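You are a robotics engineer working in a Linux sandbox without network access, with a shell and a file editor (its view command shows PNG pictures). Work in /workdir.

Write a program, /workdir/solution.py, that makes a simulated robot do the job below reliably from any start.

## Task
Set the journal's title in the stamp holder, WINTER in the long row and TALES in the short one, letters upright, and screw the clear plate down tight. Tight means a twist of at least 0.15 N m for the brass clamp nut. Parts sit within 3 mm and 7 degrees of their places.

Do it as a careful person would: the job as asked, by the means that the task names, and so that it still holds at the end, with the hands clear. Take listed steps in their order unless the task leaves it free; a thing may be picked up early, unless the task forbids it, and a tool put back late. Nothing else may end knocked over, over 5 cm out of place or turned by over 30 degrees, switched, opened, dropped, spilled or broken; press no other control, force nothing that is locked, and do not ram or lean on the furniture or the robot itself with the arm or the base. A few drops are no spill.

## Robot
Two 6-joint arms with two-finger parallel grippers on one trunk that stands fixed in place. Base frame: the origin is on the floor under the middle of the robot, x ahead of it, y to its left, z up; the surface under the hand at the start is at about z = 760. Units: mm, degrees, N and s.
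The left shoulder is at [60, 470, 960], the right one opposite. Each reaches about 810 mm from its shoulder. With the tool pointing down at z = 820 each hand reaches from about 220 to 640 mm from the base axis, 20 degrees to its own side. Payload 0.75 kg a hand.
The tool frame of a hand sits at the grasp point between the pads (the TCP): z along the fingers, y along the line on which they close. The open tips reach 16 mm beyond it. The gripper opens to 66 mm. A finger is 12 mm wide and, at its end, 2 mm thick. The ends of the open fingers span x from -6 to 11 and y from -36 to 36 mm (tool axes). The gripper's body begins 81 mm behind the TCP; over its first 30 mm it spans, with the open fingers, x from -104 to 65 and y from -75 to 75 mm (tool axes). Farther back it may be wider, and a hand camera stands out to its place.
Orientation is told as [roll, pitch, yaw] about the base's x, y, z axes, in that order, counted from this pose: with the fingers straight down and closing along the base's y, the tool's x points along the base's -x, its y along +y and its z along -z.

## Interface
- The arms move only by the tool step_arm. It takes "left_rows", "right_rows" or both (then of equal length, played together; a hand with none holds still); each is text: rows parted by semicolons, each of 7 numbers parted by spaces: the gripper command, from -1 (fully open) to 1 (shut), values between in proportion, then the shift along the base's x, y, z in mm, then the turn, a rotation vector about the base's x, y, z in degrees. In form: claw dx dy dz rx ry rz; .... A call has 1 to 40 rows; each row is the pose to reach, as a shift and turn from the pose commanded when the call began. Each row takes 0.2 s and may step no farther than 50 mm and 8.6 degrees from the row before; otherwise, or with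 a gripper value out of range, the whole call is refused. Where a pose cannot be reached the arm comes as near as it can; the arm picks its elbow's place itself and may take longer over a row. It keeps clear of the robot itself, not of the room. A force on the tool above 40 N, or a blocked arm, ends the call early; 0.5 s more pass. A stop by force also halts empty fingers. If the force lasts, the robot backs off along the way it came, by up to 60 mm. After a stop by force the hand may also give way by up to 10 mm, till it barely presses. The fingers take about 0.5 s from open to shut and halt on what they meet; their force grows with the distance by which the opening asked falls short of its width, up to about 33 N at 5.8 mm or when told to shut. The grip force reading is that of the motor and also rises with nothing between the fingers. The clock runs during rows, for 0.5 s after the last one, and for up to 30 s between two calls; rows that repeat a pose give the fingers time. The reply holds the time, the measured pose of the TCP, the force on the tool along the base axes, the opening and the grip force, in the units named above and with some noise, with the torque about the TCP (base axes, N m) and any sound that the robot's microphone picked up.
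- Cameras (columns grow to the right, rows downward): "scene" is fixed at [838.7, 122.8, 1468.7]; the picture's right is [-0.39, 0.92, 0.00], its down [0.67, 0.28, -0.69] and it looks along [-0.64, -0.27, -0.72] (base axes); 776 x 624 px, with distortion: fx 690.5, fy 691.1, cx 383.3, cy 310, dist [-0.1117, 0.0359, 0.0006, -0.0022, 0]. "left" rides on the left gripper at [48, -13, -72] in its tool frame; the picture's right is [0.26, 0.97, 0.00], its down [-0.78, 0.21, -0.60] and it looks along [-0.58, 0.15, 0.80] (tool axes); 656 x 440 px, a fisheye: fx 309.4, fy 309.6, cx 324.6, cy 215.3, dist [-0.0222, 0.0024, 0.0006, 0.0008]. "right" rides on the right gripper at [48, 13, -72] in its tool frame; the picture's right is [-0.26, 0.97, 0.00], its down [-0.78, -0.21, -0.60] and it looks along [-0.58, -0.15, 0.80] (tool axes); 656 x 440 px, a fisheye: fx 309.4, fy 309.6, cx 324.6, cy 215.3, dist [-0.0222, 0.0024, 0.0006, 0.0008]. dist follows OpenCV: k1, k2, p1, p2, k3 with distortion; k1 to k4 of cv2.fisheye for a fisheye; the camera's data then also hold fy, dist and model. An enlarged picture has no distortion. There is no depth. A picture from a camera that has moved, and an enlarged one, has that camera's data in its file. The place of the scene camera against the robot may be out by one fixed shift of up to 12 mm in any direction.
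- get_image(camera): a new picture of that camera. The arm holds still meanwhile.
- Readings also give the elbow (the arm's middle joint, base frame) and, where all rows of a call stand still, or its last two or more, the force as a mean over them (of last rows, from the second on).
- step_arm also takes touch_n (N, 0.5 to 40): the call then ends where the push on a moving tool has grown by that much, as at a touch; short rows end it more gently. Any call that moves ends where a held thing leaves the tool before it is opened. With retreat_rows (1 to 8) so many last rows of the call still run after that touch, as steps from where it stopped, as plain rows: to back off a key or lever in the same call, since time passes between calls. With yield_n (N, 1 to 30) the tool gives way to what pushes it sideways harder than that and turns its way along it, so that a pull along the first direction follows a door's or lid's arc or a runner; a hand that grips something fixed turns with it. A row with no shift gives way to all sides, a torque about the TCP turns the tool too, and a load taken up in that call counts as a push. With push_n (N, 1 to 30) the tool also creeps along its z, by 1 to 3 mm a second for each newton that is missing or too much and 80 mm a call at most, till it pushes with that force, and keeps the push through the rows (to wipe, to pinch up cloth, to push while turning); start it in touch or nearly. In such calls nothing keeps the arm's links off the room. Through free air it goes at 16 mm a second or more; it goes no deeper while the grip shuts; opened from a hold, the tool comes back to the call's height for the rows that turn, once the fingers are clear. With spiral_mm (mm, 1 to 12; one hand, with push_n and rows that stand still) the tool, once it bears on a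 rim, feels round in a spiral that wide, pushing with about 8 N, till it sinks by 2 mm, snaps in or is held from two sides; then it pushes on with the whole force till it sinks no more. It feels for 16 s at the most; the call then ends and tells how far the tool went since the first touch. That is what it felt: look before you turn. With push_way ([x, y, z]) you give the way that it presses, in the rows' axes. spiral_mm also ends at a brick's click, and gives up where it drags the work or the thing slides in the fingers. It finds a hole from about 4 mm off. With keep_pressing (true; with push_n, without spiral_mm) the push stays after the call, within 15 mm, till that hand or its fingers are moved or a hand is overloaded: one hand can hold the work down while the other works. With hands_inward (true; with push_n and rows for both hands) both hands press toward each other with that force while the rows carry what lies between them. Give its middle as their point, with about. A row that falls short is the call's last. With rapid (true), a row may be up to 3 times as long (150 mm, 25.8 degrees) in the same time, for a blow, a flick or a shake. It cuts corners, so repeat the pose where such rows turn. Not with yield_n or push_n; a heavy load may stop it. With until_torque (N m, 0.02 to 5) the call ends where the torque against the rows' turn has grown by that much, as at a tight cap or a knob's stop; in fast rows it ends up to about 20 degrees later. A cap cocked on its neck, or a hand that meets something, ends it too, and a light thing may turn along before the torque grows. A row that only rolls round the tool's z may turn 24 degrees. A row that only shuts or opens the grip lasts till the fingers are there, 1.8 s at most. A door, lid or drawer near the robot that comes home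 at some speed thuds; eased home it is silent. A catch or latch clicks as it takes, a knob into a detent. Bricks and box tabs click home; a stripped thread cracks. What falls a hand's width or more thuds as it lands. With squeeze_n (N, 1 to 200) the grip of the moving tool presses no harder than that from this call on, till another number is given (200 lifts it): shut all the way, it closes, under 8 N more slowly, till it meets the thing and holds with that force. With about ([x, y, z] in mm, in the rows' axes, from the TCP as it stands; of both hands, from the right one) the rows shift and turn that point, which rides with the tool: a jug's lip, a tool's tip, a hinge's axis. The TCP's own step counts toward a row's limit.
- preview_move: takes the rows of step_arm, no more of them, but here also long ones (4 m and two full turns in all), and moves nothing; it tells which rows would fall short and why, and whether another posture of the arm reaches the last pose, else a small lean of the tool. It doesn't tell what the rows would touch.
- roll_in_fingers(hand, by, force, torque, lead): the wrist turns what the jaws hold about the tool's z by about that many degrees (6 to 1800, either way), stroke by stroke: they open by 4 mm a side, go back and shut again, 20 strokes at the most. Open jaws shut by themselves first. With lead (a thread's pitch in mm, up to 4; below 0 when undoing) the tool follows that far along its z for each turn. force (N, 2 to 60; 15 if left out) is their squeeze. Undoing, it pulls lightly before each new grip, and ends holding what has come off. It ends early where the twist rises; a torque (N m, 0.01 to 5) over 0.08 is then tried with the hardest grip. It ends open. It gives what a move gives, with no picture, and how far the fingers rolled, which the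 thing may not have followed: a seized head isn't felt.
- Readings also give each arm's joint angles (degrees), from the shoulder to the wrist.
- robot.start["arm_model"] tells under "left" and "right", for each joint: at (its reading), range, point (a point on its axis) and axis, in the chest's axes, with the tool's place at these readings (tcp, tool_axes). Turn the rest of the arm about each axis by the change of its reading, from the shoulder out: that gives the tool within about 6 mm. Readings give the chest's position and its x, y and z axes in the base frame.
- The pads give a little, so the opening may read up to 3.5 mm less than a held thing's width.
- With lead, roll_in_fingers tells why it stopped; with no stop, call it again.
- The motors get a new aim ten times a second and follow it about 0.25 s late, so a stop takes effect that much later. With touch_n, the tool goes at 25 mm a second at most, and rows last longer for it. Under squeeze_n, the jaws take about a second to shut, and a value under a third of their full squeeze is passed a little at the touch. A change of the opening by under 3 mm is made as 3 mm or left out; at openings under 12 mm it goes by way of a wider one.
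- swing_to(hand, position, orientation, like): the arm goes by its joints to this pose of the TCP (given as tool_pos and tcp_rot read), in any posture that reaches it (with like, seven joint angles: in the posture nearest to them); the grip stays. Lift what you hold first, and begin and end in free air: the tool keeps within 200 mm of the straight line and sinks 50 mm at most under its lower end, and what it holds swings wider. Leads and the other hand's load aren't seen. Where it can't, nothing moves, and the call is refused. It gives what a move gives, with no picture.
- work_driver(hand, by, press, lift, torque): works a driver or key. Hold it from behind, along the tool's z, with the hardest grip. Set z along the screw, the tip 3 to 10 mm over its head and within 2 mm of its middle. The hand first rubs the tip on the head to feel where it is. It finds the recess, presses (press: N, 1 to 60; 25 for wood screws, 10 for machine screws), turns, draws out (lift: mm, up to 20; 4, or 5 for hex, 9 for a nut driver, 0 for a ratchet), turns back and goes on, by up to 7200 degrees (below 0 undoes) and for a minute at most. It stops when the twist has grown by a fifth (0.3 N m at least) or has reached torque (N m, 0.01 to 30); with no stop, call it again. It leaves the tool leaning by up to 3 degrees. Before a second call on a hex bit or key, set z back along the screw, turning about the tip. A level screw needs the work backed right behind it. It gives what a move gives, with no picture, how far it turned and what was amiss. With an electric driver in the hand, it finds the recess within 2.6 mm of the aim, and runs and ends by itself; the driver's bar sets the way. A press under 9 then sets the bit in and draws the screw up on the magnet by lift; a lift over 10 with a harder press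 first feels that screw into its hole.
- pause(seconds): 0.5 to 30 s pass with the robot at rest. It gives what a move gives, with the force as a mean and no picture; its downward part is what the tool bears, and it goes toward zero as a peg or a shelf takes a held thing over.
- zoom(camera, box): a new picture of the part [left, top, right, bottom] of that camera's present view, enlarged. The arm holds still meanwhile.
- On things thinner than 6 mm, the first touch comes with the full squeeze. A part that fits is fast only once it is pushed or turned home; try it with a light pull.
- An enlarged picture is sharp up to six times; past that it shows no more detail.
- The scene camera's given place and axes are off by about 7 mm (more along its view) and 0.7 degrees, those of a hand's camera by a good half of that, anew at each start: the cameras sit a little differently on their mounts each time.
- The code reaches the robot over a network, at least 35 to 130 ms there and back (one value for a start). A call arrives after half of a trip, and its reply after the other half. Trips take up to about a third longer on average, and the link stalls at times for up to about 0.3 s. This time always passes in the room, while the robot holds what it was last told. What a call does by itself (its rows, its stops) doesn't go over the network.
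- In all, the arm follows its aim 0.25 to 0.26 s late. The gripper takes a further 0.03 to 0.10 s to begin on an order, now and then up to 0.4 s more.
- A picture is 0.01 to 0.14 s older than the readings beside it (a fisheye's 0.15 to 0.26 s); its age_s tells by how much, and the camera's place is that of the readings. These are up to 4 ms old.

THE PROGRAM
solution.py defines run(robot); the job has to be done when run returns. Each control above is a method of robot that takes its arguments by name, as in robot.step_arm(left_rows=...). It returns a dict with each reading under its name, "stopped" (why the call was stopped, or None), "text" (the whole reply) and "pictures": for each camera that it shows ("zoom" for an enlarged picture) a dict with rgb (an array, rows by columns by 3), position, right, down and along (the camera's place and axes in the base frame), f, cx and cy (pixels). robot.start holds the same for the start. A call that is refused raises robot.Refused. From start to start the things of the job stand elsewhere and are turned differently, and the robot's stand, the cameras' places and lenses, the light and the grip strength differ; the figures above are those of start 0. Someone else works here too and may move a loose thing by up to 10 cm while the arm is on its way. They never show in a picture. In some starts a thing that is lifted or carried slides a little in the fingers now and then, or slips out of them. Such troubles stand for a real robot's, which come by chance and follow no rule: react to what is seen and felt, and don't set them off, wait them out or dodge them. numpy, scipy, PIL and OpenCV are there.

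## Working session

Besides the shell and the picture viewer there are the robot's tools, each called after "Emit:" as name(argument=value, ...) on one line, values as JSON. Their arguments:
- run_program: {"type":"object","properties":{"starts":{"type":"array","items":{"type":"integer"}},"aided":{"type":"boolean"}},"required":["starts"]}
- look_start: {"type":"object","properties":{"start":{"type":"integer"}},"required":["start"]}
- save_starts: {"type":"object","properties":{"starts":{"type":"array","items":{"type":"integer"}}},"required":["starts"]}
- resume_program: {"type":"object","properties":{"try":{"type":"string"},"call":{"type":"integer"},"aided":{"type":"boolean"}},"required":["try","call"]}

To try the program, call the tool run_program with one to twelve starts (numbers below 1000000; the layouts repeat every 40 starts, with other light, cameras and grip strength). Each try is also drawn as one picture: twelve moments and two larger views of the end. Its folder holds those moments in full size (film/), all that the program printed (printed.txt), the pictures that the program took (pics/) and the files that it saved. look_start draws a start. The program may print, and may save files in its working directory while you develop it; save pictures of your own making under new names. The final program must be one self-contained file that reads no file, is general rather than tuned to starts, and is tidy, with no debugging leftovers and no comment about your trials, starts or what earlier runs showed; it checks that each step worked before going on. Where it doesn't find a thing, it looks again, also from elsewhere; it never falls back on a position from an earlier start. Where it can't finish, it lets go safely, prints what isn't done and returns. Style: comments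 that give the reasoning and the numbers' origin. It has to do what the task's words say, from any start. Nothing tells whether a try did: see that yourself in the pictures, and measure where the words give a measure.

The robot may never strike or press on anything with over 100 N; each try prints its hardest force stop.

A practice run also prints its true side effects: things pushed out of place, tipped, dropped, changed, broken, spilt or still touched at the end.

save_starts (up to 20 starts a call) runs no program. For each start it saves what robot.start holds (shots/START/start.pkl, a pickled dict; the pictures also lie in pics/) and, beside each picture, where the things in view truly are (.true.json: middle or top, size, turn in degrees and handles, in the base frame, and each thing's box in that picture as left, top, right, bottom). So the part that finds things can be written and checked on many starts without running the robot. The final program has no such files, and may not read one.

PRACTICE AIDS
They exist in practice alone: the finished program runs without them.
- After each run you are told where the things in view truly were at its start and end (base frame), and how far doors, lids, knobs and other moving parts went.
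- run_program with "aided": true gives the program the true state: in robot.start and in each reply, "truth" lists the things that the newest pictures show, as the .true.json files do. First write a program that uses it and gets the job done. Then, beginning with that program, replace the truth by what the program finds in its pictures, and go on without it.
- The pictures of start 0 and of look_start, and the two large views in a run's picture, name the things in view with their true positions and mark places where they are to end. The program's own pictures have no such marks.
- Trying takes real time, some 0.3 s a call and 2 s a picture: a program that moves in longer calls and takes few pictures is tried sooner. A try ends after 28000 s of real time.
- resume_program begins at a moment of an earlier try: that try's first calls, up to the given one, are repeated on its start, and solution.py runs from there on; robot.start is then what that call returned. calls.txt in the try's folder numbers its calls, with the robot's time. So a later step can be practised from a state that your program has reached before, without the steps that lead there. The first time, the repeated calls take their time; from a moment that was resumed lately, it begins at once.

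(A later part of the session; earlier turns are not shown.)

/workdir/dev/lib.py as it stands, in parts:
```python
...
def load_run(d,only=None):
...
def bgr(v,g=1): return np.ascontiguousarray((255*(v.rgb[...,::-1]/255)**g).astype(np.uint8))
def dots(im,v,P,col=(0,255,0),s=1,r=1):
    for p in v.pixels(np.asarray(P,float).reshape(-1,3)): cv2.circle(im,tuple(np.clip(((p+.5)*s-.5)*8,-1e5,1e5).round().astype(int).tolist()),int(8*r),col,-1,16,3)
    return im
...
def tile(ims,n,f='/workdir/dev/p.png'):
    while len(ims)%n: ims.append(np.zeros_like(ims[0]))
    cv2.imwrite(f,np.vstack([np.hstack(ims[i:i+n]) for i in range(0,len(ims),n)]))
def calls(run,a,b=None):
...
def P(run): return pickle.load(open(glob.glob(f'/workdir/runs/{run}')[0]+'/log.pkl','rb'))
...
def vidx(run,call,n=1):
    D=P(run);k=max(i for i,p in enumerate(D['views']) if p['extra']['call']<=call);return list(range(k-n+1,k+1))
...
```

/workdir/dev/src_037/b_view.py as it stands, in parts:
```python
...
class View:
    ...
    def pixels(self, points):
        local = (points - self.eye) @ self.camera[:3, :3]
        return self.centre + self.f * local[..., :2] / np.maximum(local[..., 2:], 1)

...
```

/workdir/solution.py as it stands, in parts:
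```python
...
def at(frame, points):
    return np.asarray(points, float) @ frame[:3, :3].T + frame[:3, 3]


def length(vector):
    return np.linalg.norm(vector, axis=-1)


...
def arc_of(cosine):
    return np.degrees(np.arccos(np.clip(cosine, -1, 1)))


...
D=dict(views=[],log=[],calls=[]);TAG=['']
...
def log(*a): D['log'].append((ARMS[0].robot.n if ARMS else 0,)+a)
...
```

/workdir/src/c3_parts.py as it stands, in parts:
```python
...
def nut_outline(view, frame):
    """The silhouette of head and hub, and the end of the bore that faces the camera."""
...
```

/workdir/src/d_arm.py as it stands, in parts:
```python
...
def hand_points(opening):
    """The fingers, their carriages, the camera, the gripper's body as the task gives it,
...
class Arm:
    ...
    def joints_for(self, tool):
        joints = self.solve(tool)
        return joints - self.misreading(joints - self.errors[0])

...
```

Emit:
run_program(starts=[362,363,366,371,375,378,388,393], aided=true)

```text
start 362: the program ran to its end; ended at 1444 s after 597 calls; force stops 0; side effects: none; picture: runs/040_start362/film.png
truly, at the start (base frame, mm): letter a stamp middle [412.0, 162.0, 787.0], turned -85.0 degrees; letter e stamp middle [417.0, 94.0, 787.0], turned -85.0 degrees; letter e stamp middle [420.0, 60.0, 787.0], turned -85.0 degrees; letter i stamp middle [366.0, 159.0, 787.0], turned -85.0 degrees; letter l stamp middle [475.0, 52.0, 781.0], turned -162.0 degrees; letter n stamp middle [372.0, 91.0, 787.0], turned -85.0 degrees; letter r stamp middle [320.0, 155.0, 787.0], turned -85.0 degrees; letter s stamp middle [323.0, 121.0, 787.0], turned -85.0 degrees; letter t stamp middle [326.0, 87.0, 787.0], turned -85.0 degrees; letter t stamp middle [328.0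, 53.0, 787.0], turned -85.0 degrees; letter w stamp middle [318.0, -12.0, 781.0], turned 8.0 degrees; clear clamp plate middle [387.0, -355.0, 779.0], turned -88.0 degrees; brass clamp nut middle [460.0, -359.0, 767.0], turned -91.0 degrees; brass clamp nut middle [317.0, -442.0, 775.0], turned 80.0 degrees; letter d stamp middle [415.0, 128.0, 787.0], turned -85.0 degrees; letter o stamp middle [374.0, 57.0, 787.0], turned -85.0 degrees
truly, at the end (base frame, mm): letter a stamp middle [412.0, 162.0, 787.0], turned -85.0 degrees; letter e stamp middle [417.0, 94.0, 787.0], turned -85.0 degrees; letter e stamp middle [420.0, 60.0, 787.0], turned -85.0 degrees; letter i stamp middle [366.0, 159.0, 787.0], turned -85.0 degrees; letter l stamp middle [475.0, 52.0, 781.0], turned -162.0 degrees; letter n stamp middle [372.0, 91.0, 787.0], turned -85.0 degrees; letter r stamp middle [320.0, 155.0, 787.0], turned -85.0 degrees; letter s stamp middle [323.0, 121.0, 787.0], turned -85.0 degrees; letter t stamp middle [326.0, 87.0, 787.0], turned -85.0 degrees; letter t stamp middle [328.0, 53.0, 787.0], turned -85.0 degrees; letter w stamp middle [318.0, -12.0, 781.0], turned 8.0 degrees; clear clamp plate middle [387.0, -352.0, 779.0], turned -87.0 degrees; brass clamp nut middle [460.0, -358.0, 767.0], turned -91.0 degrees; brass clamp nut middle [243.0, -422.0, 771.0], turned 174.0 degrees; small parts board middle [360.0, -357.0, 768.0], turned -88.0 degrees; stamp holder middle [440.0, -140.0, 793.0], turned -90.0 degrees
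truly, parts that move: journal cover turns from 0 (shut) to 192 (open) degrees: -0 at the start, -0 to -0 on the way, -0 at the end; third journal page turns from 0 (shut) to 178 (open) degrees: -0 at the start, -0 to -0 on the way, -0 at the end; front leaf of the bethlehem card turns from 0 (shut) to 180 (open) degrees: -0 at the start, -0 to -0 on the way, -0 at the end; front leaf of the blue best-wishes card turns from 0 (shut) to 180 (open) degrees: -0 at the start, -0 to -0 on the way, -0 at the end; front leaf of the blue holy night card turns from 0 (shut) to 180 (open) degrees: 0.1 at the start, 0.1 to 0.1 on the way, 0.1 at the end; flap of the cream envelope turns from 0 (shut) to 180 (open) degrees: 0.3 at the start, 0.3 to 0.3 on the way, 0.3 at the end; front leaf of the birthday card turns from 0 (shut) to 180 (open) degrees: -0 at the start, -0 to -0 on the way, -0 at the end; front leaf of the gold-bordered star card turns from 0 (shut) to 180 (open) degrees: -0 at the start, -0 to -0 on the way, -0 at the end
T the fingers shut to 0 mm, not to 24
[3, 1]
T the right arm did not get there: right hand out of
[0]
T the right arm did not get there: right hand out of

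start 363: the program ran to its end; ended at 1722 s after 752 calls; force stops 0; side effects: none; picture: runs/040_start363/film.png
truly, at the start (base frame, mm): letter a stamp middle [416.0, 53.0, 787.0], turned -90.0 degrees; letter e stamp middle [416.0, -15.0, 787.0], turned -90.0 degrees; letter e stamp middle [467.0, 56.0, 767.0], turned -72.0 degrees; letter i stamp middle [370.0, 53.0, 787.0], turned -90.0 degrees; letter l stamp middle [457.0, -39.0, 781.0], turned 142.0 degrees; letter n stamp middle [498.0, -48.0, 781.0], turned 28.0 degrees; letter r stamp middle [324.0, 53.0, 787.0], turned -90.0 degrees; letter s stamp middle [324.0, 19.0, 787.0], turned -90.0 degrees; letter t stamp middle [446.0, 3.0, 781.0], turned 20.0 degrees; letter t stamp middle [324.0, -49.0, 787.0], turned -90.0 degrees; letter w stamp middle [264.0, -38.0, 767.0], turned -144.0 degrees; clear clamp plate middle [380.0, -477.0, 779.0], turned -93.0 degrees; brass clamp nut middle [315.0, -439.0, 775.0], turned -93.0 degrees; brass clamp nut middle [475.0, -519.0, 767.0], turned 1.0 degrees; letter d stamp middle [416.0, 19.0, 787.0], turned -90.0 degrees; letter o stamp middle [370.0, -49.0, 787.0], turned -90.0 degrees
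truly, at the end (base frame, mm): letter a stamp middle [416.0, 53.0, 787.0], turned -90.0 degrees; letter e stamp middle [416.0, -15.0, 787.0], turned -90.0 degrees; letter e stamp middle [467.0, 56.0, 767.0], turned -72.0 degrees; letter i stamp middle [370.0, 53.0, 787.0], turned -90.0 degrees; letter l stamp middle [457.0, -39.0, 781.0], turned 142.0 degrees; letter n stamp middle [498.0, -48.0, 781.0], turned 28.0 degrees; letter r stamp middle [324.0, 53.0, 787.0], turned -90.0 degrees; letter s stamp middle [324.0, 19.0, 787.0], turned -90.0 degrees; letter t stamp middle [446.0, 3.0, 781.0], turned 20.0 degrees; letter t stamp middle [324.0, -49.0, 787.0], turned -90.0 degrees; letter w stamp middle [264.0, -38.0, 767.0], turned -144.0 degrees; clear clamp plate middle [386.0, -478.0, 779.0], turned -92.0 degrees; brass clamp nut middle [278.0, 15.0, 767.0], turned -140.0 degrees; brass clamp nut middle [278.0, -77.0, 767.0], turned -144.0 degrees; small parts board middle [352.0, -475.0, 768.0], turned -93.0 degrees; stamp holder middle [440.0, -240.0, 793.0], turned -90.0 degrees
truly, parts that move: journal cover turns from 0 (shut) to 192 (open) degrees: -0 at the start, -0 to -0 on the way, -0 at the end; front leaf of the bethlehem card turns from 0 (shut) to 180 (open) degrees: -0 at the start, -0 to -0 on the way, -0 at the end; front leaf of the blue best-wishes card turns from 0 (shut) to 180 (open) degrees: -0 at the start, -0 to -0 on the way, -0 at the end; front leaf of the birthday card turns from 0 (shut) to 180 (open) degrees: -0 at the start, -0 to -0 on the way, -0 at the end; front leaf of the misty landscape card turns from 0 (shut) to 180 (open) degrees: -0 at the start, -0 to -0 on the way, -0 at the end
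[5, 1]
[175, 4, 0]

start 366: the program ran to its end; ended at 1496 s after 625 calls; force stops 0; side effects: none; picture: runs/040_start366/film.png
truly, at the start (base frame, mm): letter a stamp middle [416.0, 153.0, 787.0], turned -90.0 degrees; letter e stamp middle [416.0, 85.0, 787.0], turned -90.0 degrees; letter e stamp middle [416.0, 51.0, 787.0], turned -90.0 degrees; letter i stamp middle [460.0, 72.0, 781.0], turned -97.0 degrees; letter l stamp middle [370.0, 119.0, 787.0], turned -90.0 degrees; letter n stamp middle [370.0, 85.0, 787.0], turned -90.0 degrees; letter r stamp middle [324.0, 153.0, 787.0], turned -90.0 degrees; letter s stamp middle [324.0, 119.0, 787.0], turned -90.0 degrees; letter t stamp middle [324.0, 85.0, 787.0], turned -90.0 degrees; letter t stamp middle [493.0, 54.0, 781.0], turned 75.0 degrees; letter w stamp middle [294.0, 175.0, 781.0], turned -98.0 degrees; clear clamp plate middle [388.0, -381.0, 779.0], turned -95.0 degrees; brass clamp nut middle [325.0, -340.0, 775.0], turned -95.0 degrees; brass clamp nut middle [319.0, -410.0, 775.0], turned -95.0 degrees; letter o stamp middle [370.0, 51.0, 787.0], turned -90.0 degrees; letter d stamp middle [416.0, 119.0, 787.0], turned -90.0 degrees
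truly, at the end (base frame, mm): letter a stamp middle [416.0, 153.0, 787.0], turned -90.0 degrees; letter e stamp middle [416.0, 85.0, 787.0], turned -90.0 degrees; letter e stamp middle [416.0, 51.0, 787.0], turned -90.0 degrees; letter i stamp middle [460.0, 72.0, 781.0], turned -97.0 degrees; letter l stamp middle [370.0, 119.0, 787.0], turned -90.0 degrees; letter n stamp middle [370.0, 85.0, 787.0], turned -90.0 degrees; letter r stamp middle [324.0, 153.0, 787.0], turned -90.0 degrees; letter s stamp middle [324.0, 119.0, 787.0], turned -90.0 degrees; letter t stamp middle [324.0, 85.0, 787.0], turned -90.0 degrees; letter t stamp middle [493.0, 54.0, 781.0], turned 75.0 degrees; letter w stamp middle [294.0, 175.0, 781.0], turned -98.0 degrees; clear clamp plate middle [387.0, -381.0, 779.0], turned -95.0 degrees; brass clamp nut middle [327.0, -370.0, 775.0], turned -95.0 degrees; brass clamp nut middle [319.0, -409.0, 775.0], turned -96.0 degrees; small parts board middle [360.0, -378.0, 768.0], turned -95.0 degrees; stamp holder middle [440.0, -140.0, 793.0], turned -90.0 degrees
truly, parts that move: journal cover turns from 0 (shut) to 192 (open) degrees: -0 at the start, -0 to -0 on the way, -0 at the end; third journal page turns from 0 (shut) to 178 (open) degrees: -0 at the start, -0 to -0 on the way, -0 at the end; front leaf of the bethlehem card turns from 0 (shut) to 180 (open) degrees: -0 at the start, -0 to -0 on the way, -0 at the end; flap of the cream envelope turns from 0 (shut) to 180 (open) degrees: 0.3 at the start, 0.3 to 0.3 on the way, 0.3 at the end; front leaf of the blue best-wishes card turns from 0 (shut) to 180 (open) degrees: -0 at the start, -0 to -0 on the way, -0 at the end; front leaf of the birthday card turns from 0 (shut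) to 180 (open) degrees: -0 at the start, -0 to -0 on the way, -0 at the end; front leaf of the gold-bordered star card turns from 0 (shut) to 180 (open) degrees: -0 at the start, -0 to -0 on the way, -0 at the end
[0, 2, 10]
T a nut is not where it should be
[2, 2, 11]

start 371: the program ran to its end; ended at 1427 s after 611 calls; force stops 0; side effects: none; picture: runs/040_start371/film.png
truly, at the start (base frame, mm): letter a stamp middle [416.0, 153.0, 787.0], turned -90.0 degrees; letter e stamp middle [449.0, 102.0, 781.0], turned -132.0 degrees; letter e stamp middle [476.0, 57.0, 781.0], turned 51.0 degrees; letter i stamp middle [370.0, 153.0, 787.0], turned -90.0 degrees; letter l stamp middle [370.0, 119.0, 787.0], turned -90.0 degrees; letter n stamp middle [370.0, 85.0, 787.0], turned -90.0 degrees; letter r stamp middle [324.0, 153.0, 787.0], turned -90.0 degrees; letter s stamp middle [324.0, 119.0, 787.0], turned -90.0 degrees; letter t stamp middle [324.0, 85.0, 787.0], turned -90.0 degrees; letter t stamp middle [324.0, 51.0, 787.0], turned -90.0 degrees; letter w stamp middle [324.0, 17.0, 787.0], turned -90.0 degrees; clear clamp plate middle [363.0, -375.0, 779.0], turned -69.0 degrees; brass clamp nut middle [466.0, -342.0, 767.0], turned 75.0 degrees; brass clamp nut middle [474.0, -422.0, 767.0], turned -31.0 degrees; letter d stamp middle [416.0, 119.0, 787.0], turned -90.0 degrees; letter o stamp middle [370.0, 51.0, 787.0], turned -90.0 degrees
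truly, at the end (base frame, mm): letter a stamp middle [416.0, 153.0, 787.0], turned -90.0 degrees; letter e stamp middle [449.0, 102.0, 781.0], turned -132.0 degrees; letter e stamp middle [476.0, 57.0, 781.0], turned 51.0 degrees; letter i stamp middle [370.0, 153.0, 787.0], turned -90.0 degrees; letter l stamp middle [370.0, 119.0, 787.0], turned -90.0 degrees; letter n stamp middle [370.0, 85.0, 787.0], turned -90.0 degrees; letter r stamp middle [324.0, 153.0, 787.0], turned -90.0 degrees; letter s stamp middle [324.0, 119.0, 787.0], turned -90.0 degrees; letter t stamp middle [324.0, 85.0, 787.0], turned -90.0 degrees; letter t stamp middle [324.0, 51.0, 787.0], turned -90.0 degrees; letter w stamp middle [324.0, 17.0, 787.0], turned -90.0 degrees; clear clamp plate middle [363.0, -374.0, 779.0], turned -69.0 degrees; brass clamp nut middle [466.0, -343.0, 767.0], turned 75.0 degrees; brass clamp nut middle [467.0, -460.0, 767.0], turned 15.0 degrees; small parts board middle [337.0, -385.0, 768.0], turned -69.0 degrees; stamp holder middle [440.0, -140.0, 793.0], turned -90.0 degrees
truly, parts that move: journal cover turns from 0 (shut) to 192 (open) degrees: -0 at the start, -0 to -0 on the way, -0 at the end; third journal page turns from 0 (shut) to 178 (open) degrees: -0 at the start, -0 to -0 on the way, -0 at the end; front leaf of the bethlehem card turns from 0 (shut) to 180 (open) degrees: -0 at the start, -0 to -0 on the way, -0 at the end; flap of the cream envelope turns from 0 (shut) to 180 (open) degrees: 0.3 at the start, 0.3 to 0.3 on the way, 0.3 at the end; front leaf of the blue best-wishes card turns from 0 (shut) to 180 (open) degrees: -0 at the start, -0 to -0 on the way, -0 at the end; front leaf of the birthday card turns from 0 (shut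) to 180 (open) degrees: -0 at the start, -0 to -0 on the way, -0 at the end; front leaf of the gold-bordered star card turns from 0 (shut) to 180 (open) degrees: -0 at the start, -0 to -0 on the way, -0 at the end
[5, 6]
T the right hand stays 7 mm off its place
[3]

start 375: the program ran to its end; ended at 1891 s after 808 calls; force stops 0; side effects: none; picture: runs/040_start375/film.png
truly, at the start (base frame, mm): letter a stamp middle [411.0, 153.0, 787.0], turned -92.0 degrees; letter e stamp middle [409.0, 85.0, 787.0], turned -92.0 degrees; letter e stamp middle [485.0, 71.0, 781.0], turned 25.0 degrees; letter i stamp middle [365.0, 154.0, 787.0], turned -92.0 degrees; letter l stamp middle [364.0, 120.0, 787.0], turned -92.0 degrees; letter n stamp middle [363.0, 86.0, 787.0], turned -92.0 degrees; letter r stamp middle [319.0, 155.0, 787.0], turned -92.0 degrees; letter s stamp middle [318.0, 121.0, 787.0], turned -92.0 degrees; letter t stamp middle [317.0, 87.0, 787.0], turned -92.0 degrees; letter t stamp middle [316.0, 53.0, 787.0], turned -92.0 degrees; letter w stamp middle [315.0, 19.0, 787.0], turned -92.0 degrees; clear clamp plate middle [387.0, -381.0, 779.0], turned -94.0 degrees; brass clamp nut middle [323.0, -342.0, 775.0], turned -94.0 degrees; brass clamp nut middle [467.0, -412.0, 767.0], turned 13.0 degrees; letter o stamp middle [362.0, 52.0, 787.0], turned -92.0 degrees; letter d stamp middle [410.0, 119.0, 787.0], turned -92.0 degrees
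truly, at the end (base frame, mm): letter a stamp middle [411.0, 153.0, 787.0], turned -92.0 degrees; letter e stamp middle [409.0, 85.0, 787.0], turned -92.0 degrees; letter e stamp middle [485.0, 71.0, 781.0], turned 25.0 degrees; letter i stamp middle [365.0, 154.0, 787.0], turned -92.0 degrees; letter l stamp middle [364.0, 120.0, 787.0], turned -92.0 degrees; letter n stamp middle [363.0, 86.0, 787.0], turned -92.0 degrees; letter r stamp middle [319.0, 155.0, 787.0], turned -92.0 degrees; letter s stamp middle [318.0, 121.0, 787.0], turned -92.0 degrees; letter t stamp middle [317.0, 87.0, 787.0], turned -92.0 degrees; letter t stamp middle [316.0, 53.0, 787.0], turned -92.0 degrees; letter w stamp middle [315.0, 19.0, 787.0], turned -92.0 degrees; clear clamp plate middle [388.0, -382.0, 779.0], turned -95.0 degrees; brass clamp nut middle [268.0, -347.0, 767.0], turned -12.0 degrees; brass clamp nut middle [257.0, -1.0, 767.0], turned 143.0 degrees; small parts board middle [359.0, -379.0, 768.0], turned -94.0 degrees; stamp holder middle [440.0, -140.0, 793.0], turned -90.0 degrees
truly, parts that move: journal cover turns from 0 (shut) to 192 (open) degrees: -0 at the start, -0 to -0 on the way, -0 at the end; third journal page turns from 0 (shut) to 178 (open) degrees: -0 at the start, -0 to -0 on the way, -0 at the end; front leaf of the bethlehem card turns from 0 (shut) to 180 (open) degrees: -0 at the start, -0 to -0 on the way, -0 at the end; front leaf of the blue best-wishes card turns from 0 (shut) to 180 (open) degrees: -0 at the start, -0 to -0 on the way, -0 at the end; front leaf of the birthday card turns from 0 (shut) to 180 (open) degrees: -0 at the start, -0 to -0 on the way, -0 at the end; front leaf of the misty landscape card turns from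 0 (shut) to 180 (open) degrees: -0 at the start, -0 to -0 on the way, -0 at the end; front leaf of the gold-bordered star card turns from 0 (shut) to 180 (open) degrees: -0 at the start, -0 to -0 on the way, -0 at the end
T the fingers shut to 0 mm, not to 24
[1, 5]
[178, 4]

start 378: the program ran to its end; ended at 1438 s after 595 calls; force stops 0; side effects: none; picture: runs/040_start378/film.png
truly, at the start (base frame, mm): letter a stamp middle [476.0, -15.0, 781.0], turned -108.0 degrees; letter e stamp middle [416.0, -15.0, 787.0], turned -90.0 degrees; letter e stamp middle [416.0, -49.0, 787.0], turned -90.0 degrees; letter i stamp middle [449.0, 67.0, 781.0], turned -31.0 degrees; letter l stamp middle [444.0, -43.0, 781.0], turned -177.0 degrees; letter n stamp middle [370.0, 53.0, 787.0], turned 93.0 degrees; letter r stamp middle [324.0, 53.0, 787.0], turned -90.0 degrees; letter s stamp middle [324.0, 19.0, 787.0], turned -90.0 degrees; letter t stamp middle [324.0, -15.0, 787.0], turned -90.0 degrees; letter t stamp middle [324.0, -49.0, 787.0], turned -90.0 degrees; letter w stamp middle [324.0, -83.0, 787.0], turned -90.0 degrees; clear clamp plate middle [386.0, -470.0, 779.0], turned -94.0 degrees; brass clamp nut middle [314.0, -441.0, 775.0], turned 117.0 degrees; brass clamp nut middle [318.0, -501.0, 775.0], turned -94.0 degrees; letter d stamp middle [416.0, 19.0, 787.0], turned -90.0 degrees; letter o stamp middle [370.0, -49.0, 787.0], turned -90.0 degrees
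truly, at the end (base frame, mm): letter a stamp middle [476.0, -15.0, 781.0], turned -108.0 degrees; letter e stamp middle [416.0, -15.0, 787.0], turned -90.0 degrees; letter e stamp middle [416.0, -49.0, 787.0], turned -90.0 degrees; letter i stamp middle [449.0, 67.0, 781.0], turned -31.0 degrees; letter l stamp middle [444.0, -43.0, 781.0], turned -177.0 degrees; letter n stamp middle [370.0, 53.0, 787.0], turned 93.0 degrees; letter r stamp middle [324.0, 53.0, 787.0], turned -90.0 degrees; letter s stamp middle [324.0, 19.0, 787.0], turned -90.0 degrees; letter t stamp middle [324.0, -15.0, 787.0], turned -90.0 degrees; letter t stamp middle [324.0, -49.0, 787.0], turned -90.0 degrees; letter w stamp middle [324.0, -83.0, 787.0], turned -90.0 degrees; clear clamp plate middle [388.0, -471.0, 779.0], turned -93.0 degrees; brass clamp nut middle [332.0, -466.0, 775.0], turned 117.0 degrees; brass clamp nut middle [303.0, -503.0, 775.0], turned -95.0 degrees; small parts board middle [358.0, -468.0, 768.0], turned -94.0 degrees; stamp holder middle [440.0, -240.0, 793.0], turned -90.0 degrees
truly, parts that move: journal cover turns from 0 (shut) to 192 (open) degrees: -0 at the start, -0 to -0 on the way, -0 at the end; front leaf of the bethlehem card turns from 0 (shut) to 180 (open) degrees: -0 at the start, -0 to -0 on the way, -0 at the end; front leaf of the gold-bordered star card turns from 0 (shut) to 180 (open) degrees: -0 at the start, -0 to -0 on the way, -0 at the end; flap of the cream envelope turns from 0 (shut) to 180 (open) degrees: 0.3 at the start, 0.3 to 0.3 on the way, 0.3 at the end; front leaf of the blue best-wishes card turns from 0 (shut) to 180 (open) degrees: -0 at the start, -0 to -0 on the way, -0 at the end; front leaf of the birthday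 card turns from 0 (shut) to 180 (open) degrees: -0 at the start, -0 to -0 on the way, -0 at the end
[3, 2]
T a nut is not where it should be
[173, 1, 3]

start 388: the program ran to its end; ended at 1234 s after 533 calls; force stops 0; side effects: none; picture: runs/040_start388/film.png
truly, at the start (base frame, mm): letter a stamp middle [516.0, 153.0, 787.0], turned -90.0 degrees; letter e stamp middle [547.0, 152.0, 781.0], turned 3.0 degrees; letter e stamp middle [594.0, 59.0, 781.0], turned -58.0 degrees; letter i stamp middle [470.0, 153.0, 787.0], turned -90.0 degrees; letter l stamp middle [470.0, 119.0, 787.0], turned -90.0 degrees; letter n stamp middle [556.0, 65.0, 781.0], turned 66.0 degrees; letter r stamp middle [424.0, 153.0, 787.0], turned -90.0 degrees; letter s stamp middle [424.0, 119.0, 787.0], turned -90.0 degrees; letter t stamp middle [424.0, 85.0, 787.0], turned -90.0 degrees; letter t stamp middle [424.0, 51.0, 787.0], turned -90.0 degrees; letter w stamp middle [424.0, 17.0, 787.0], turned -90.0 degrees; clear clamp plate middle [472.0, -368.0, 779.0], turned -90.0 degrees; brass clamp nut middle [404.0, -451.0, 775.0], turned 137.0 degrees; brass clamp nut middle [547.0, -408.0, 767.0], turned 116.0 degrees; stamp holder middle [540.0, -140.0, 793.0], turned -90.0 degrees; small parts board middle [444.0, -368.0, 768.0], turned -90.0 degrees
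truly, at the end (base frame, mm): letter a stamp middle [516.0, 153.0, 787.0], turned -90.0 degrees; letter e stamp middle [547.0, 152.0, 781.0], turned 3.0 degrees; letter e stamp middle [594.0, 59.0, 781.0], turned -58.0 degrees; letter i stamp middle [470.0, 153.0, 787.0], turned -90.0 degrees; letter l stamp middle [470.0, 119.0, 787.0], turned -90.0 degrees; letter n stamp middle [556.0, 65.0, 781.0], turned 66.0 degrees; letter r stamp middle [424.0, 153.0, 787.0], turned -90.0 degrees; letter s stamp middle [424.0, 119.0, 787.0], turned -90.0 degrees; letter t stamp middle [424.0, 85.0, 787.0], turned -90.0 degrees; letter t stamp middle [424.0, 51.0, 787.0], turned -90.0 degrees; letter w stamp middle [424.0, 17.0, 787.0], turned -90.0 degrees; clear clamp plate middle [474.0, -368.0, 779.0], turned -89.0 degrees; brass clamp nut middle [389.0, -451.0, 775.0], turned 145.0 degrees; brass clamp nut middle [545.0, -409.0, 767.0], turned 116.0 degrees; small parts board middle [444.0, -368.0, 768.0], turned -90.0 degrees; stamp holder middle [540.0, -140.0, 793.0], turned -90.0 degrees
truly, parts that move: journal cover turns from 0 (shut) to 192 (open) degrees: -0 at the start, -0 to -0 on the way, -0 at the end
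[1, 4]
[3, 1]

start 393: the program ran to its end; ended at 1816 s after 779 calls; force stops 0; side effects: none; picture: runs/040_start393/film.png
truly, at the start (base frame, mm): letter a stamp middle [416.0, 203.0, 787.0], turned -90.0 degrees; letter e stamp middle [469.0, 132.0, 781.0], turned -101.0 degrees; letter e stamp middle [461.0, 105.0, 781.0], turned 92.0 degrees; letter i stamp middle [370.0, 203.0, 787.0], turned -90.0 degrees; letter l stamp middle [446.0, 211.0, 781.0], turned 71.0 degrees; letter n stamp middle [370.0, 135.0, 787.0], turned -90.0 degrees; letter r stamp middle [324.0, 203.0, 787.0], turned -90.0 degrees; letter s stamp middle [324.0, 169.0, 787.0], turned -90.0 degrees; letter t stamp middle [500.0, 114.0, 781.0], turned -40.0 degrees; letter t stamp middle [324.0, 101.0, 787.0], turned -90.0 degrees; letter w stamp middle [349.0, -19.0, 781.0], turned -24.0 degrees; clear clamp plate middle [393.0, -320.0, 779.0], turned -88.0 degrees; brass clamp nut middle [474.0, -328.0, 767.0], turned -157.0 degrees; brass clamp nut middle [309.0, -307.0, 775.0], turned -31.0 degrees; letter d stamp middle [416.0, 169.0, 787.0], turned -90.0 degrees; letter o stamp middle [370.0, 101.0, 787.0], turned -90.0 degrees
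truly, at the end (base frame, mm): letter a stamp middle [416.0, 203.0, 787.0], turned -90.0 degrees; letter e stamp middle [469.0, 132.0, 781.0], turned -101.0 degrees; letter e stamp middle [461.0, 105.0, 781.0], turned 92.0 degrees; letter i stamp middle [370.0, 203.0, 787.0], turned -90.0 degrees; letter l stamp middle [446.0, 211.0, 781.0], turned 71.0 degrees; letter n stamp middle [370.0, 135.0, 787.0], turned -90.0 degrees; letter r stamp middle [324.0, 203.0, 787.0], turned -90.0 degrees; letter s stamp middle [324.0, 169.0, 787.0], turned -90.0 degrees; letter t stamp middle [500.0, 114.0, 781.0], turned -40.0 degrees; letter t stamp middle [324.0, 101.0, 787.0], turned -90.0 degrees; letter w stamp middle [349.0, -19.0, 781.0], turned -24.0 degrees; clear clamp plate middle [395.0, -321.0, 779.0], turned -89.0 degrees; brass clamp nut middle [281.0, -2.0, 767.0], turned 83.0 degrees; brass clamp nut middle [234.0, -350.0, 771.0], turned 28.0 degrees; small parts board middle [365.0, -321.0, 768.0], turned -88.0 degrees; stamp holder middle [440.0, -90.0, 793.0], turned -90.0 degrees
truly, parts that move: journal cover turns from 0 (shut) to 192 (open) degrees: -0 at the start, -0 to -0 on the way, -0 at the end; front leaf of the bethlehem card turns from 0 (shut) to 180 (open) degrees: -0 at the start, -0 to -0 on the way, -0 at the end; front leaf of the blue best-wishes card turns from 0 (shut) to 180 (open) degrees: -0 at the start, -0 to -0 on the way, -0 at the end; front leaf of the birthday card turns from 0 (shut) to 180 (open) degrees: -0 at the start, -0 to -0 on the way, -0 at the end; front leaf of the gold-bordered star card turns from 0 (shut) to 180 (open) degrees: -0 at the start, -0 to -0 on the way, -0 at the end
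[2, 2]
[84, 1]
```

```bash
cd /workdir/dev; cp solution_037.py ../solution.py; cat > t_n7.py <<'E'
from lib import *
for d in sorted(glob.glob('/workdir/runs/%s_start*/log.pkl'%sys.argv[1])):
    r=d.split('/')[-2];D=P(r);print(r,'cpu %.0f'%D['cpu']);T={c[0]:c[4] for c in D['calls'] if c[4]}
    for l in D['log']:
        if l[1]=='locate nut':
            f=l[2];c=at(f,(0,0,-7));tr=[t for n in T if l[0]-14<n<=l[0] for t in (T[n]['things'] if isinstance(T[n],dict) else T[n]) if 'nut' in t['name']]
            t=min(tr,key=lambda t:length(c-t['centre']),default=None);ok=t and length(c-t['centre'])<15;s=l[5]
            if l[3]>.4 or ok: print('  %d %s tilt%d s%.2f n%d up%.2f dn%.2f rim%.2f'%(l[0],c.round().astype(int),arc_of(f[2,2]),l[3],l[4],s[0],s[1],s[2:].max()),'TRUE tilt %s dz %.1f'%(t['tilt'],c[2]-t['centre'][2]) if ok else 'FALSE')
        if l[1]=='trouble': print('  %d T'%l[0],l[2][:90])
        if l[1] in('fetch','plate found'): print('  %d'%l[0],l[1],None if l[2] is None else l[2][:3,3].round())
E
python3 t_n7.py 040 | cut -c1-130 > /tmp/o.txt; grep -c . /tmp/o.txt; awk '!( /TRUE tilt [0-3] / && / tilt[0-9] / && /s0\.[6-9]/)' /tmp/o.txt; grep "TRUE tilt [0-3] " /tmp/o.txt | python3 -c "
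import sys,re,numpy as np
R=np.array([[float(x) for x in re.search(r'tilt(\d+) s([\d.]+) n(\d+) up([\d.]+) dn([\d.]+) rim([\d.]+) TRUE tilt \S+ dz (\S+)',l).groups()] for l in sys.stdin]);print(len(R));print(np.percentile(R,[0,10,50,90,100],axis=0).round(2))"
```

```text
144
040_start362 cpu 53
  104 [ 504 -562  932] tilt93 s0.58 n22 up0.14 dn0.18 rim0.58 FALSE
  137 [ 688 -587  814] tilt97 s0.42 n73 up0.15 dn0.16 rim0.42 FALSE
  149 [ 634 -429  768] tilt80 s0.61 n102 up0.49 dn0.47 rim0.61 FALSE
  283 [ 634 -429  766] tilt80 s0.59 n97 up0.51 dn0.50 rim0.59 FALSE
  283 fetch [ 636. -423.  773.]
  289 T the fingers shut to 0 mm, not to 24
  434 T the right arm did not get there: right hand out of reach, approached as far as the arm can
  548 T the right arm did not get there: right hand out of reach, approached as far as the arm can
  551 plate found [ 378. -355.  780.]
040_start363 cpu 88
  114 [ 638 -538  761] tilt7 s0.56 n129 up0.56 dn0.46 rim0.50 FALSE
  126 [ 766 -607  831] tilt92 s0.53 n116 up0.50 dn0.44 rim0.53 FALSE
  376 [ 639 -538  768] tilt175 s0.53 n126 up0.52 dn0.53 rim0.51 FALSE
  398 fetch [ 639. -538.  761.]
  431 fetch [ 639. -538.  761.]
  466 fetch [ 639. -538.  761.]
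  503 fetch [ 639. -538.  761.]
  537 fetch [ 639. -538.  761.]
  707 plate found [ 381. -482.  782.]
040_start366 cpu 58
  149 [ 640 -432  761] tilt10 s0.51 n122 up0.51 dn0.45 rim0.47 FALSE
  294 [ 640 -432  762] tilt10 s0.51 n123 up0.51 dn0.48 rim0.46 FALSE
  297 T a nut is not where it should be
  431 [ 640 -433  761] tilt11 s0.52 n124 up0.52 dn0.46 rim0.44 FALSE
  580 [ 640 -433  762] tilt11 s0.52 n124 up0.52 dn0.46 rim0.46 FALSE
  580 plate found [ 385. -383.  783.]
040_start371 cpu 55
  136 [ 674 -576  956] tilt90 s0.50 n2 up0.00 dn0.00 rim0.50 FALSE
  272 [ 646 -432  763] tilt5 s0.43 n103 up0.43 dn0.42 rim0.36 FALSE
  386 [ 469 -462  768] tilt178 s0.76 n183 up0.48 dn0.76 rim0.42 TRUE tilt 180 dz 0.8
  418 [ 645 -431  768] tilt177 s0.44 n106 up0.42 dn0.44 rim0.38 FALSE
  418 fetch [ 469. -462.  761.]
  426 T the right hand stays 7 mm off its place
  545 [ 469 -461  769] tilt176 s0.73 n176 up0.44 dn0.73 rim0.43 TRUE tilt 180 dz 2.5
  566 [ 644 -431  762] tilt10 s0.50 n121 up0.50 dn0.48 rim0.41 FALSE
  566 plate found [ 365. -375.  783.]
040_start375 cpu 91
  124 [ 672 -597  938] tilt102 s0.45 n51 up0.32 dn0.34 rim0.45 FALSE
  148 [ 645 -432  759] tilt9 s0.48 n115 up0.48 dn0.43 rim0.46 FALSE
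  282 [ 646 -428  762] tilt92 s0.52 n89 up0.47 dn0.48 rim0.52 FALSE
  282 fetch [ 645. -435.  772.]
  289 T the fingers shut to 0 mm, not to 24
  406 [ 272 -349  767] tilt178 s0.75 n181 up0.50 dn0.75 rim0.44 TRUE tilt 180 dz 0.0
  439 [ 646 -432  765] tilt173 s0.48 n111 up0.46 dn0.48 rim0.47 FALSE
  449 fetch [ 272. -349.  760.]
  482 fetch [ 272. -349.  760.]
  517 fetch [ 272. -349.  760.]
  553 fetch [ 272. -349.  760.]
  590 fetch [ 272. -349.  760.]
  742 [ 272 -349  767] tilt178 s0.72 n173 up0.48 dn0.72 rim0.41 TRUE tilt 180 dz -0.4
  763 [ 646 -429  762] tilt92 s0.53 n90 up0.51 dn0.47 rim0.53 FALSE
  763 plate found [ 391. -383.  782.]
040_start378 cpu 61
  396 [ 639 -524  766] tilt173 s0.55 n133 up0.48 dn0.55 rim0.54 FALSE
  396 fetch [ 639. -524.  761.]
  399 T a nut is not where it should be
  550 plate found [ 383. -467.  782.]
040_start388 cpu 44
  487 plate found [ 480. -365.  782.]
040_start393 cpu 92
  125 [ 639 -379  767] tilt174 s0.51 n123 up0.44 dn0.51 rim0.49 FALSE
  239 [ 639 -379  759] tilt2 s0.49 n113 up0.49 dn0.47 rim0.45 FALSE
  382 [ 615 -630  797] tilt88 s0.41 n69 up0.08 dn0.05 rim0.41 FALSE
  393 [ 231 -350  771] tilt84 s0.62 n105 up0.36 dn0.34 rim0.62 TRUE tilt 90 dz -0.3
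  425 [ 640 -378  768] tilt85 s0.46 n77 up0.43 dn0.45 rim0.46 FALSE
  425 fetch [ 235. -356.  773.]
  458 fetch [ 235. -356.  773.]
  493 fetch [ 235. -356.  773.]
  528 fetch [ 235. -356.  773.]
  563 fetch [ 235. -356.  773.]
  713 [ 231 -350  771] tilt84 s0.61 n103 up0.40 dn0.35 rim0.61 TRUE tilt 90 dz 0.0
  734 plate found [ 391. -320.  783.]
71
[[ 0.00e+00  6.80e-01  1.63e+02  6.80e-01  4.60e-01  4.00e-01 -2.20e+00]
 [ 1.00e+00  7.20e-01  1.72e+02  7.20e-01  4.90e-01  4.20e-01 -1.60e+00]
 [ 3.00e+00  8.20e-01  1.96e+02  8.20e-01  5.60e-01  4.50e-01 -1.00e-01]
 [ 5.00e+00  9.00e-01  2.16e+02  9.00e-01  6.50e-01  4.80e-01  1.50e+00]
 [ 7.00e+00  9.50e-01  2.28e+02  9.50e-01  7.00e-01  5.80e-01  2.50e+00]]
```

```bash
cd /workdir/dev; cat > t.py <<'E'
from lib import *
calls('040_start371',419,427)
D,A,_=load_run('040_start371',lambda i,p:False);a=A['right'];c=[c for c in D['calls'] if c[0]==425][0];T=c[6]['right'];H=at(T,hand_points(32));low=H[H[:,2]<800];print(T[:3,2],low.min(0),low.max(0))
D,A,_=load_run('040_start362',lambda i,p:False);a=A['right']
for c in D['calls']:
    if c[0] in(432,433,434):
        print(c[0],c[5],[(k,v) for k,v in c[2].items() if 'reach' in k],c[6]['right'][:3,3],c[6]['right'][:3,2],a.joints_for(c[6]['right']),c[2]['right_tool_pos'],c[2]['right_elbow'])
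        H=at(c[6]['right'],hand_points(66));print(H[H[:,0]<200][:,2].min(initial=9999),H[:,0].min())
ims=[]
for r,call in(('040_start371',386),('040_start393',393),('040_start362',149),('040_start363',114)):
    D=P(r);i=vidx(r,call,3);D,A,V=load_run(r,lambda k,p:k in i);f=[l for l in D['log'] if l[0]==call and l[1]=='locate nut'][0][2]
    for v in V:
        im=cv2.resize(bgr(v),None,fx=2,fy=2,interpolation=cv2.INTER_CUBIC);dots(im,v,at(f,nut_outline(v,f)[:,:3]),s=2);ims.append(cv2.getRectSubPix(im,(260,260),tuple(map(float,2*v.pixels(at(f,(0,0,-5)))))))
tile(ims,6)
E
python3 t.py
```

```text
419 step 1010.1 glide/travel/take_nut l [299.9 361.9 960.4] d[-0.1  0.   0.4] rot0.1 w66.1 F[0.2, 0.2, 0.0] r [ 479.5 -469.   811. ] d[-1.1 -0.5 -2.2] rot0.4 w49.9 F[-0.5, -0.7, -1.1] 
420 step 1011.3 grip/grip_on/take r [ 479.6 -469.   811.2] d[-1.  -0.5 -2. ] rot0.4 w31.9 F[0.3, -0.6, -2.0] 
421 step 1013.3 glide/settle/reach_down r [ 485.2 -467.9  802.8] d[ 4.6  0.7 10.6] rot1.7 w31.9 F[-9.2, 0.7, 13.1] 
422 step 1015.2 glide/settle/reach_down r [ 484.4 -469.   802.8] d[ 3.8 -0.5 10.6] rot1.2 w31.9 F[-5.5, 0.9, 14.1] 
423 step 1017.2 glide/settle/reach_down r [ 484.  -469.6  803. ] d[ 3.4 -1.1 10.8] rot0.9 w31.9 F[-6.0, 1.4, 17.8] 
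424 step 1019.2 glide/settle/reach_down r [ 483.3 -470.3  803.6] d[ 2.7 -1.8 11.4] rot0.7 w31.9 F[-10.0, 1.1, 21.6] 
425 step 1021.1 glide/settle/reach_down r [ 484.3 -469.4  803.9] d[ 3.7 -0.9 11.6] rot0.7 w31.9 F[-5.5, 0.9, 25.1] 
426 step 1023.1 glide/settle/reach_down r [ 484.1 -469.6  804.1] d[ 3.5 -1.1 11.8] rot0.5 w31.9 F[-9.7, 0.5, 26.7] 
427 step 1024.5 grip/let_go/withdraw 
[-0.59  0.35 -0.73] [ 456.88 -620.56  779.23] [ 668.93 -415.23  799.96]Traceback (most recent call last):
  File "/workdir/dev/t.py", line 7, in <module>
    print(c[0],c[5],[(k,v) for k,v in c[2].items() if 'reach' in k],c[6]['right'][:3,3],c[6]['right'][:3,2],a.joints_for(c[6]['right']),c[2]['right_tool_pos'],c[2]['right_elbow'])
                                                                                                                                        ~~~~^^^^^^^^^^^^^^^^^^
KeyError: 'right_tool_pos'
```

View /workdir/dev/p.png

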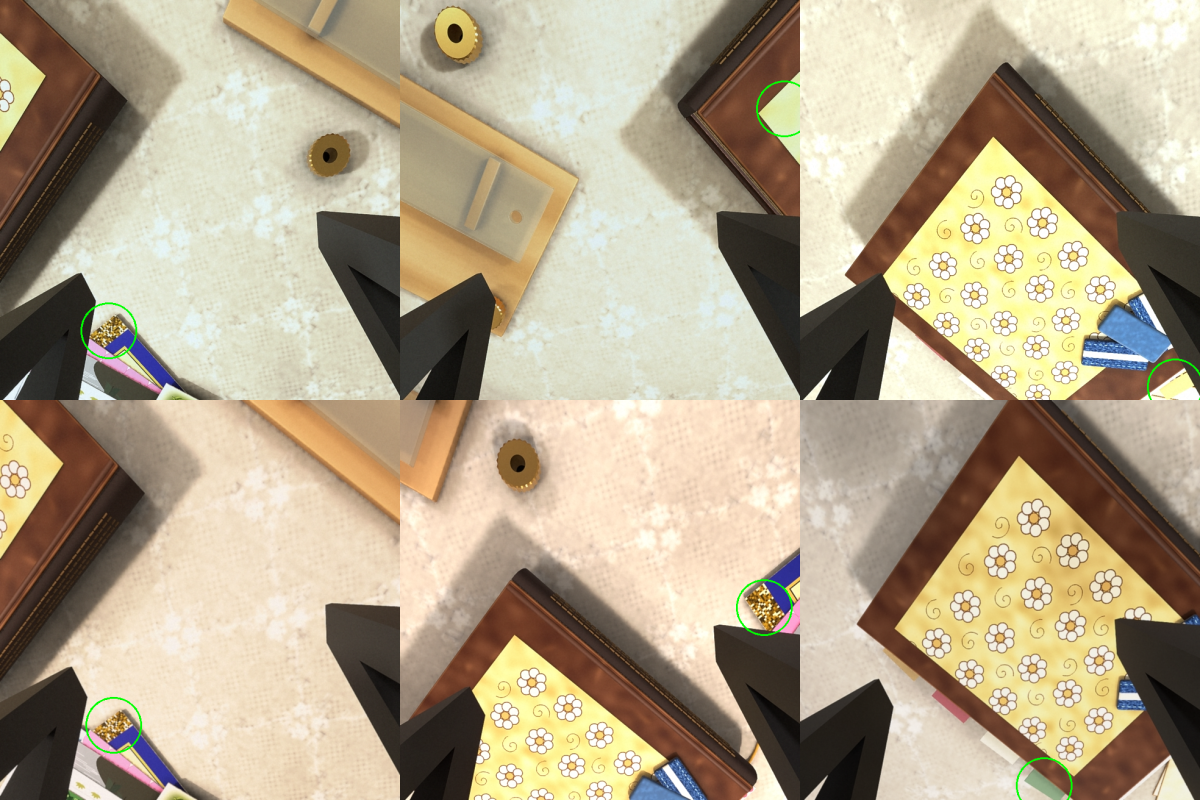

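```bash
cd /workdir/dev; sed -i "s/^calls('040_start371',419,427)//; s/if c\[0\] in(432,433,434):/if c[0] in(433,434,547):/; s/c\[2\]\['right_tool_pos'\],c\[2\]\['right_elbow'\]/c[2].get('right_tool_pos'),c[2].get('right_elbow')/" t.py; python3 t.py
```

```text
[-0.59  0.35 -0.73] [ 456.88 -620.56  779.23] [ 668.93 -415.23  799.96]
433 ['glide', 'travel', 'find_nut', 'survey', 'guarded'] [('right hand out of reach, approached as far as the arm can', "row 37 (row 37: the arm would meet the robot's body; short by 1.0 mm and 3.0 degrees)")] [ 225.12 -432.47  854.11] [ 0.26 -0.   -0.97] [  17.88  -31.17  162.7    -6.8    32.1  -157.07] [231.6, -427.0, 887.7] [-69.0, -512.0, 1234.1]
875.3278807464606 66.52028483923758
434 ['swing', 'anchor', 'glide', 'travel', 'find_nut', 'survey'] [] [ 224.86 -432.33  886.35] [ 0.25 -0.   -0.97] [  18.04  -37.89  158.32   -5.08   43.67 -155.75] [231.1, -427.0, 887.8] [-69.0, -512.0, 1234.1]
903.31026133573 63.05139452579036
547 ['glide', 'travel', 'find_nut', 'survey', 'guarded'] [('right hand out of reach, approached as far as the arm can', "row 38 (row 38: the arm would meet the robot's body; short by 12.0 mm and 1.0 degrees)")] [ 226.37 -431.53  854.11] [ 0.26 -0.   -0.97] [  18.12  -30.73  162.47   -6.95   31.93 -156.71] [232.8, -426.3, 888.3] [-68.9, -512.1, 1234.1]
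875.3278807464606 67.77671155237141
```

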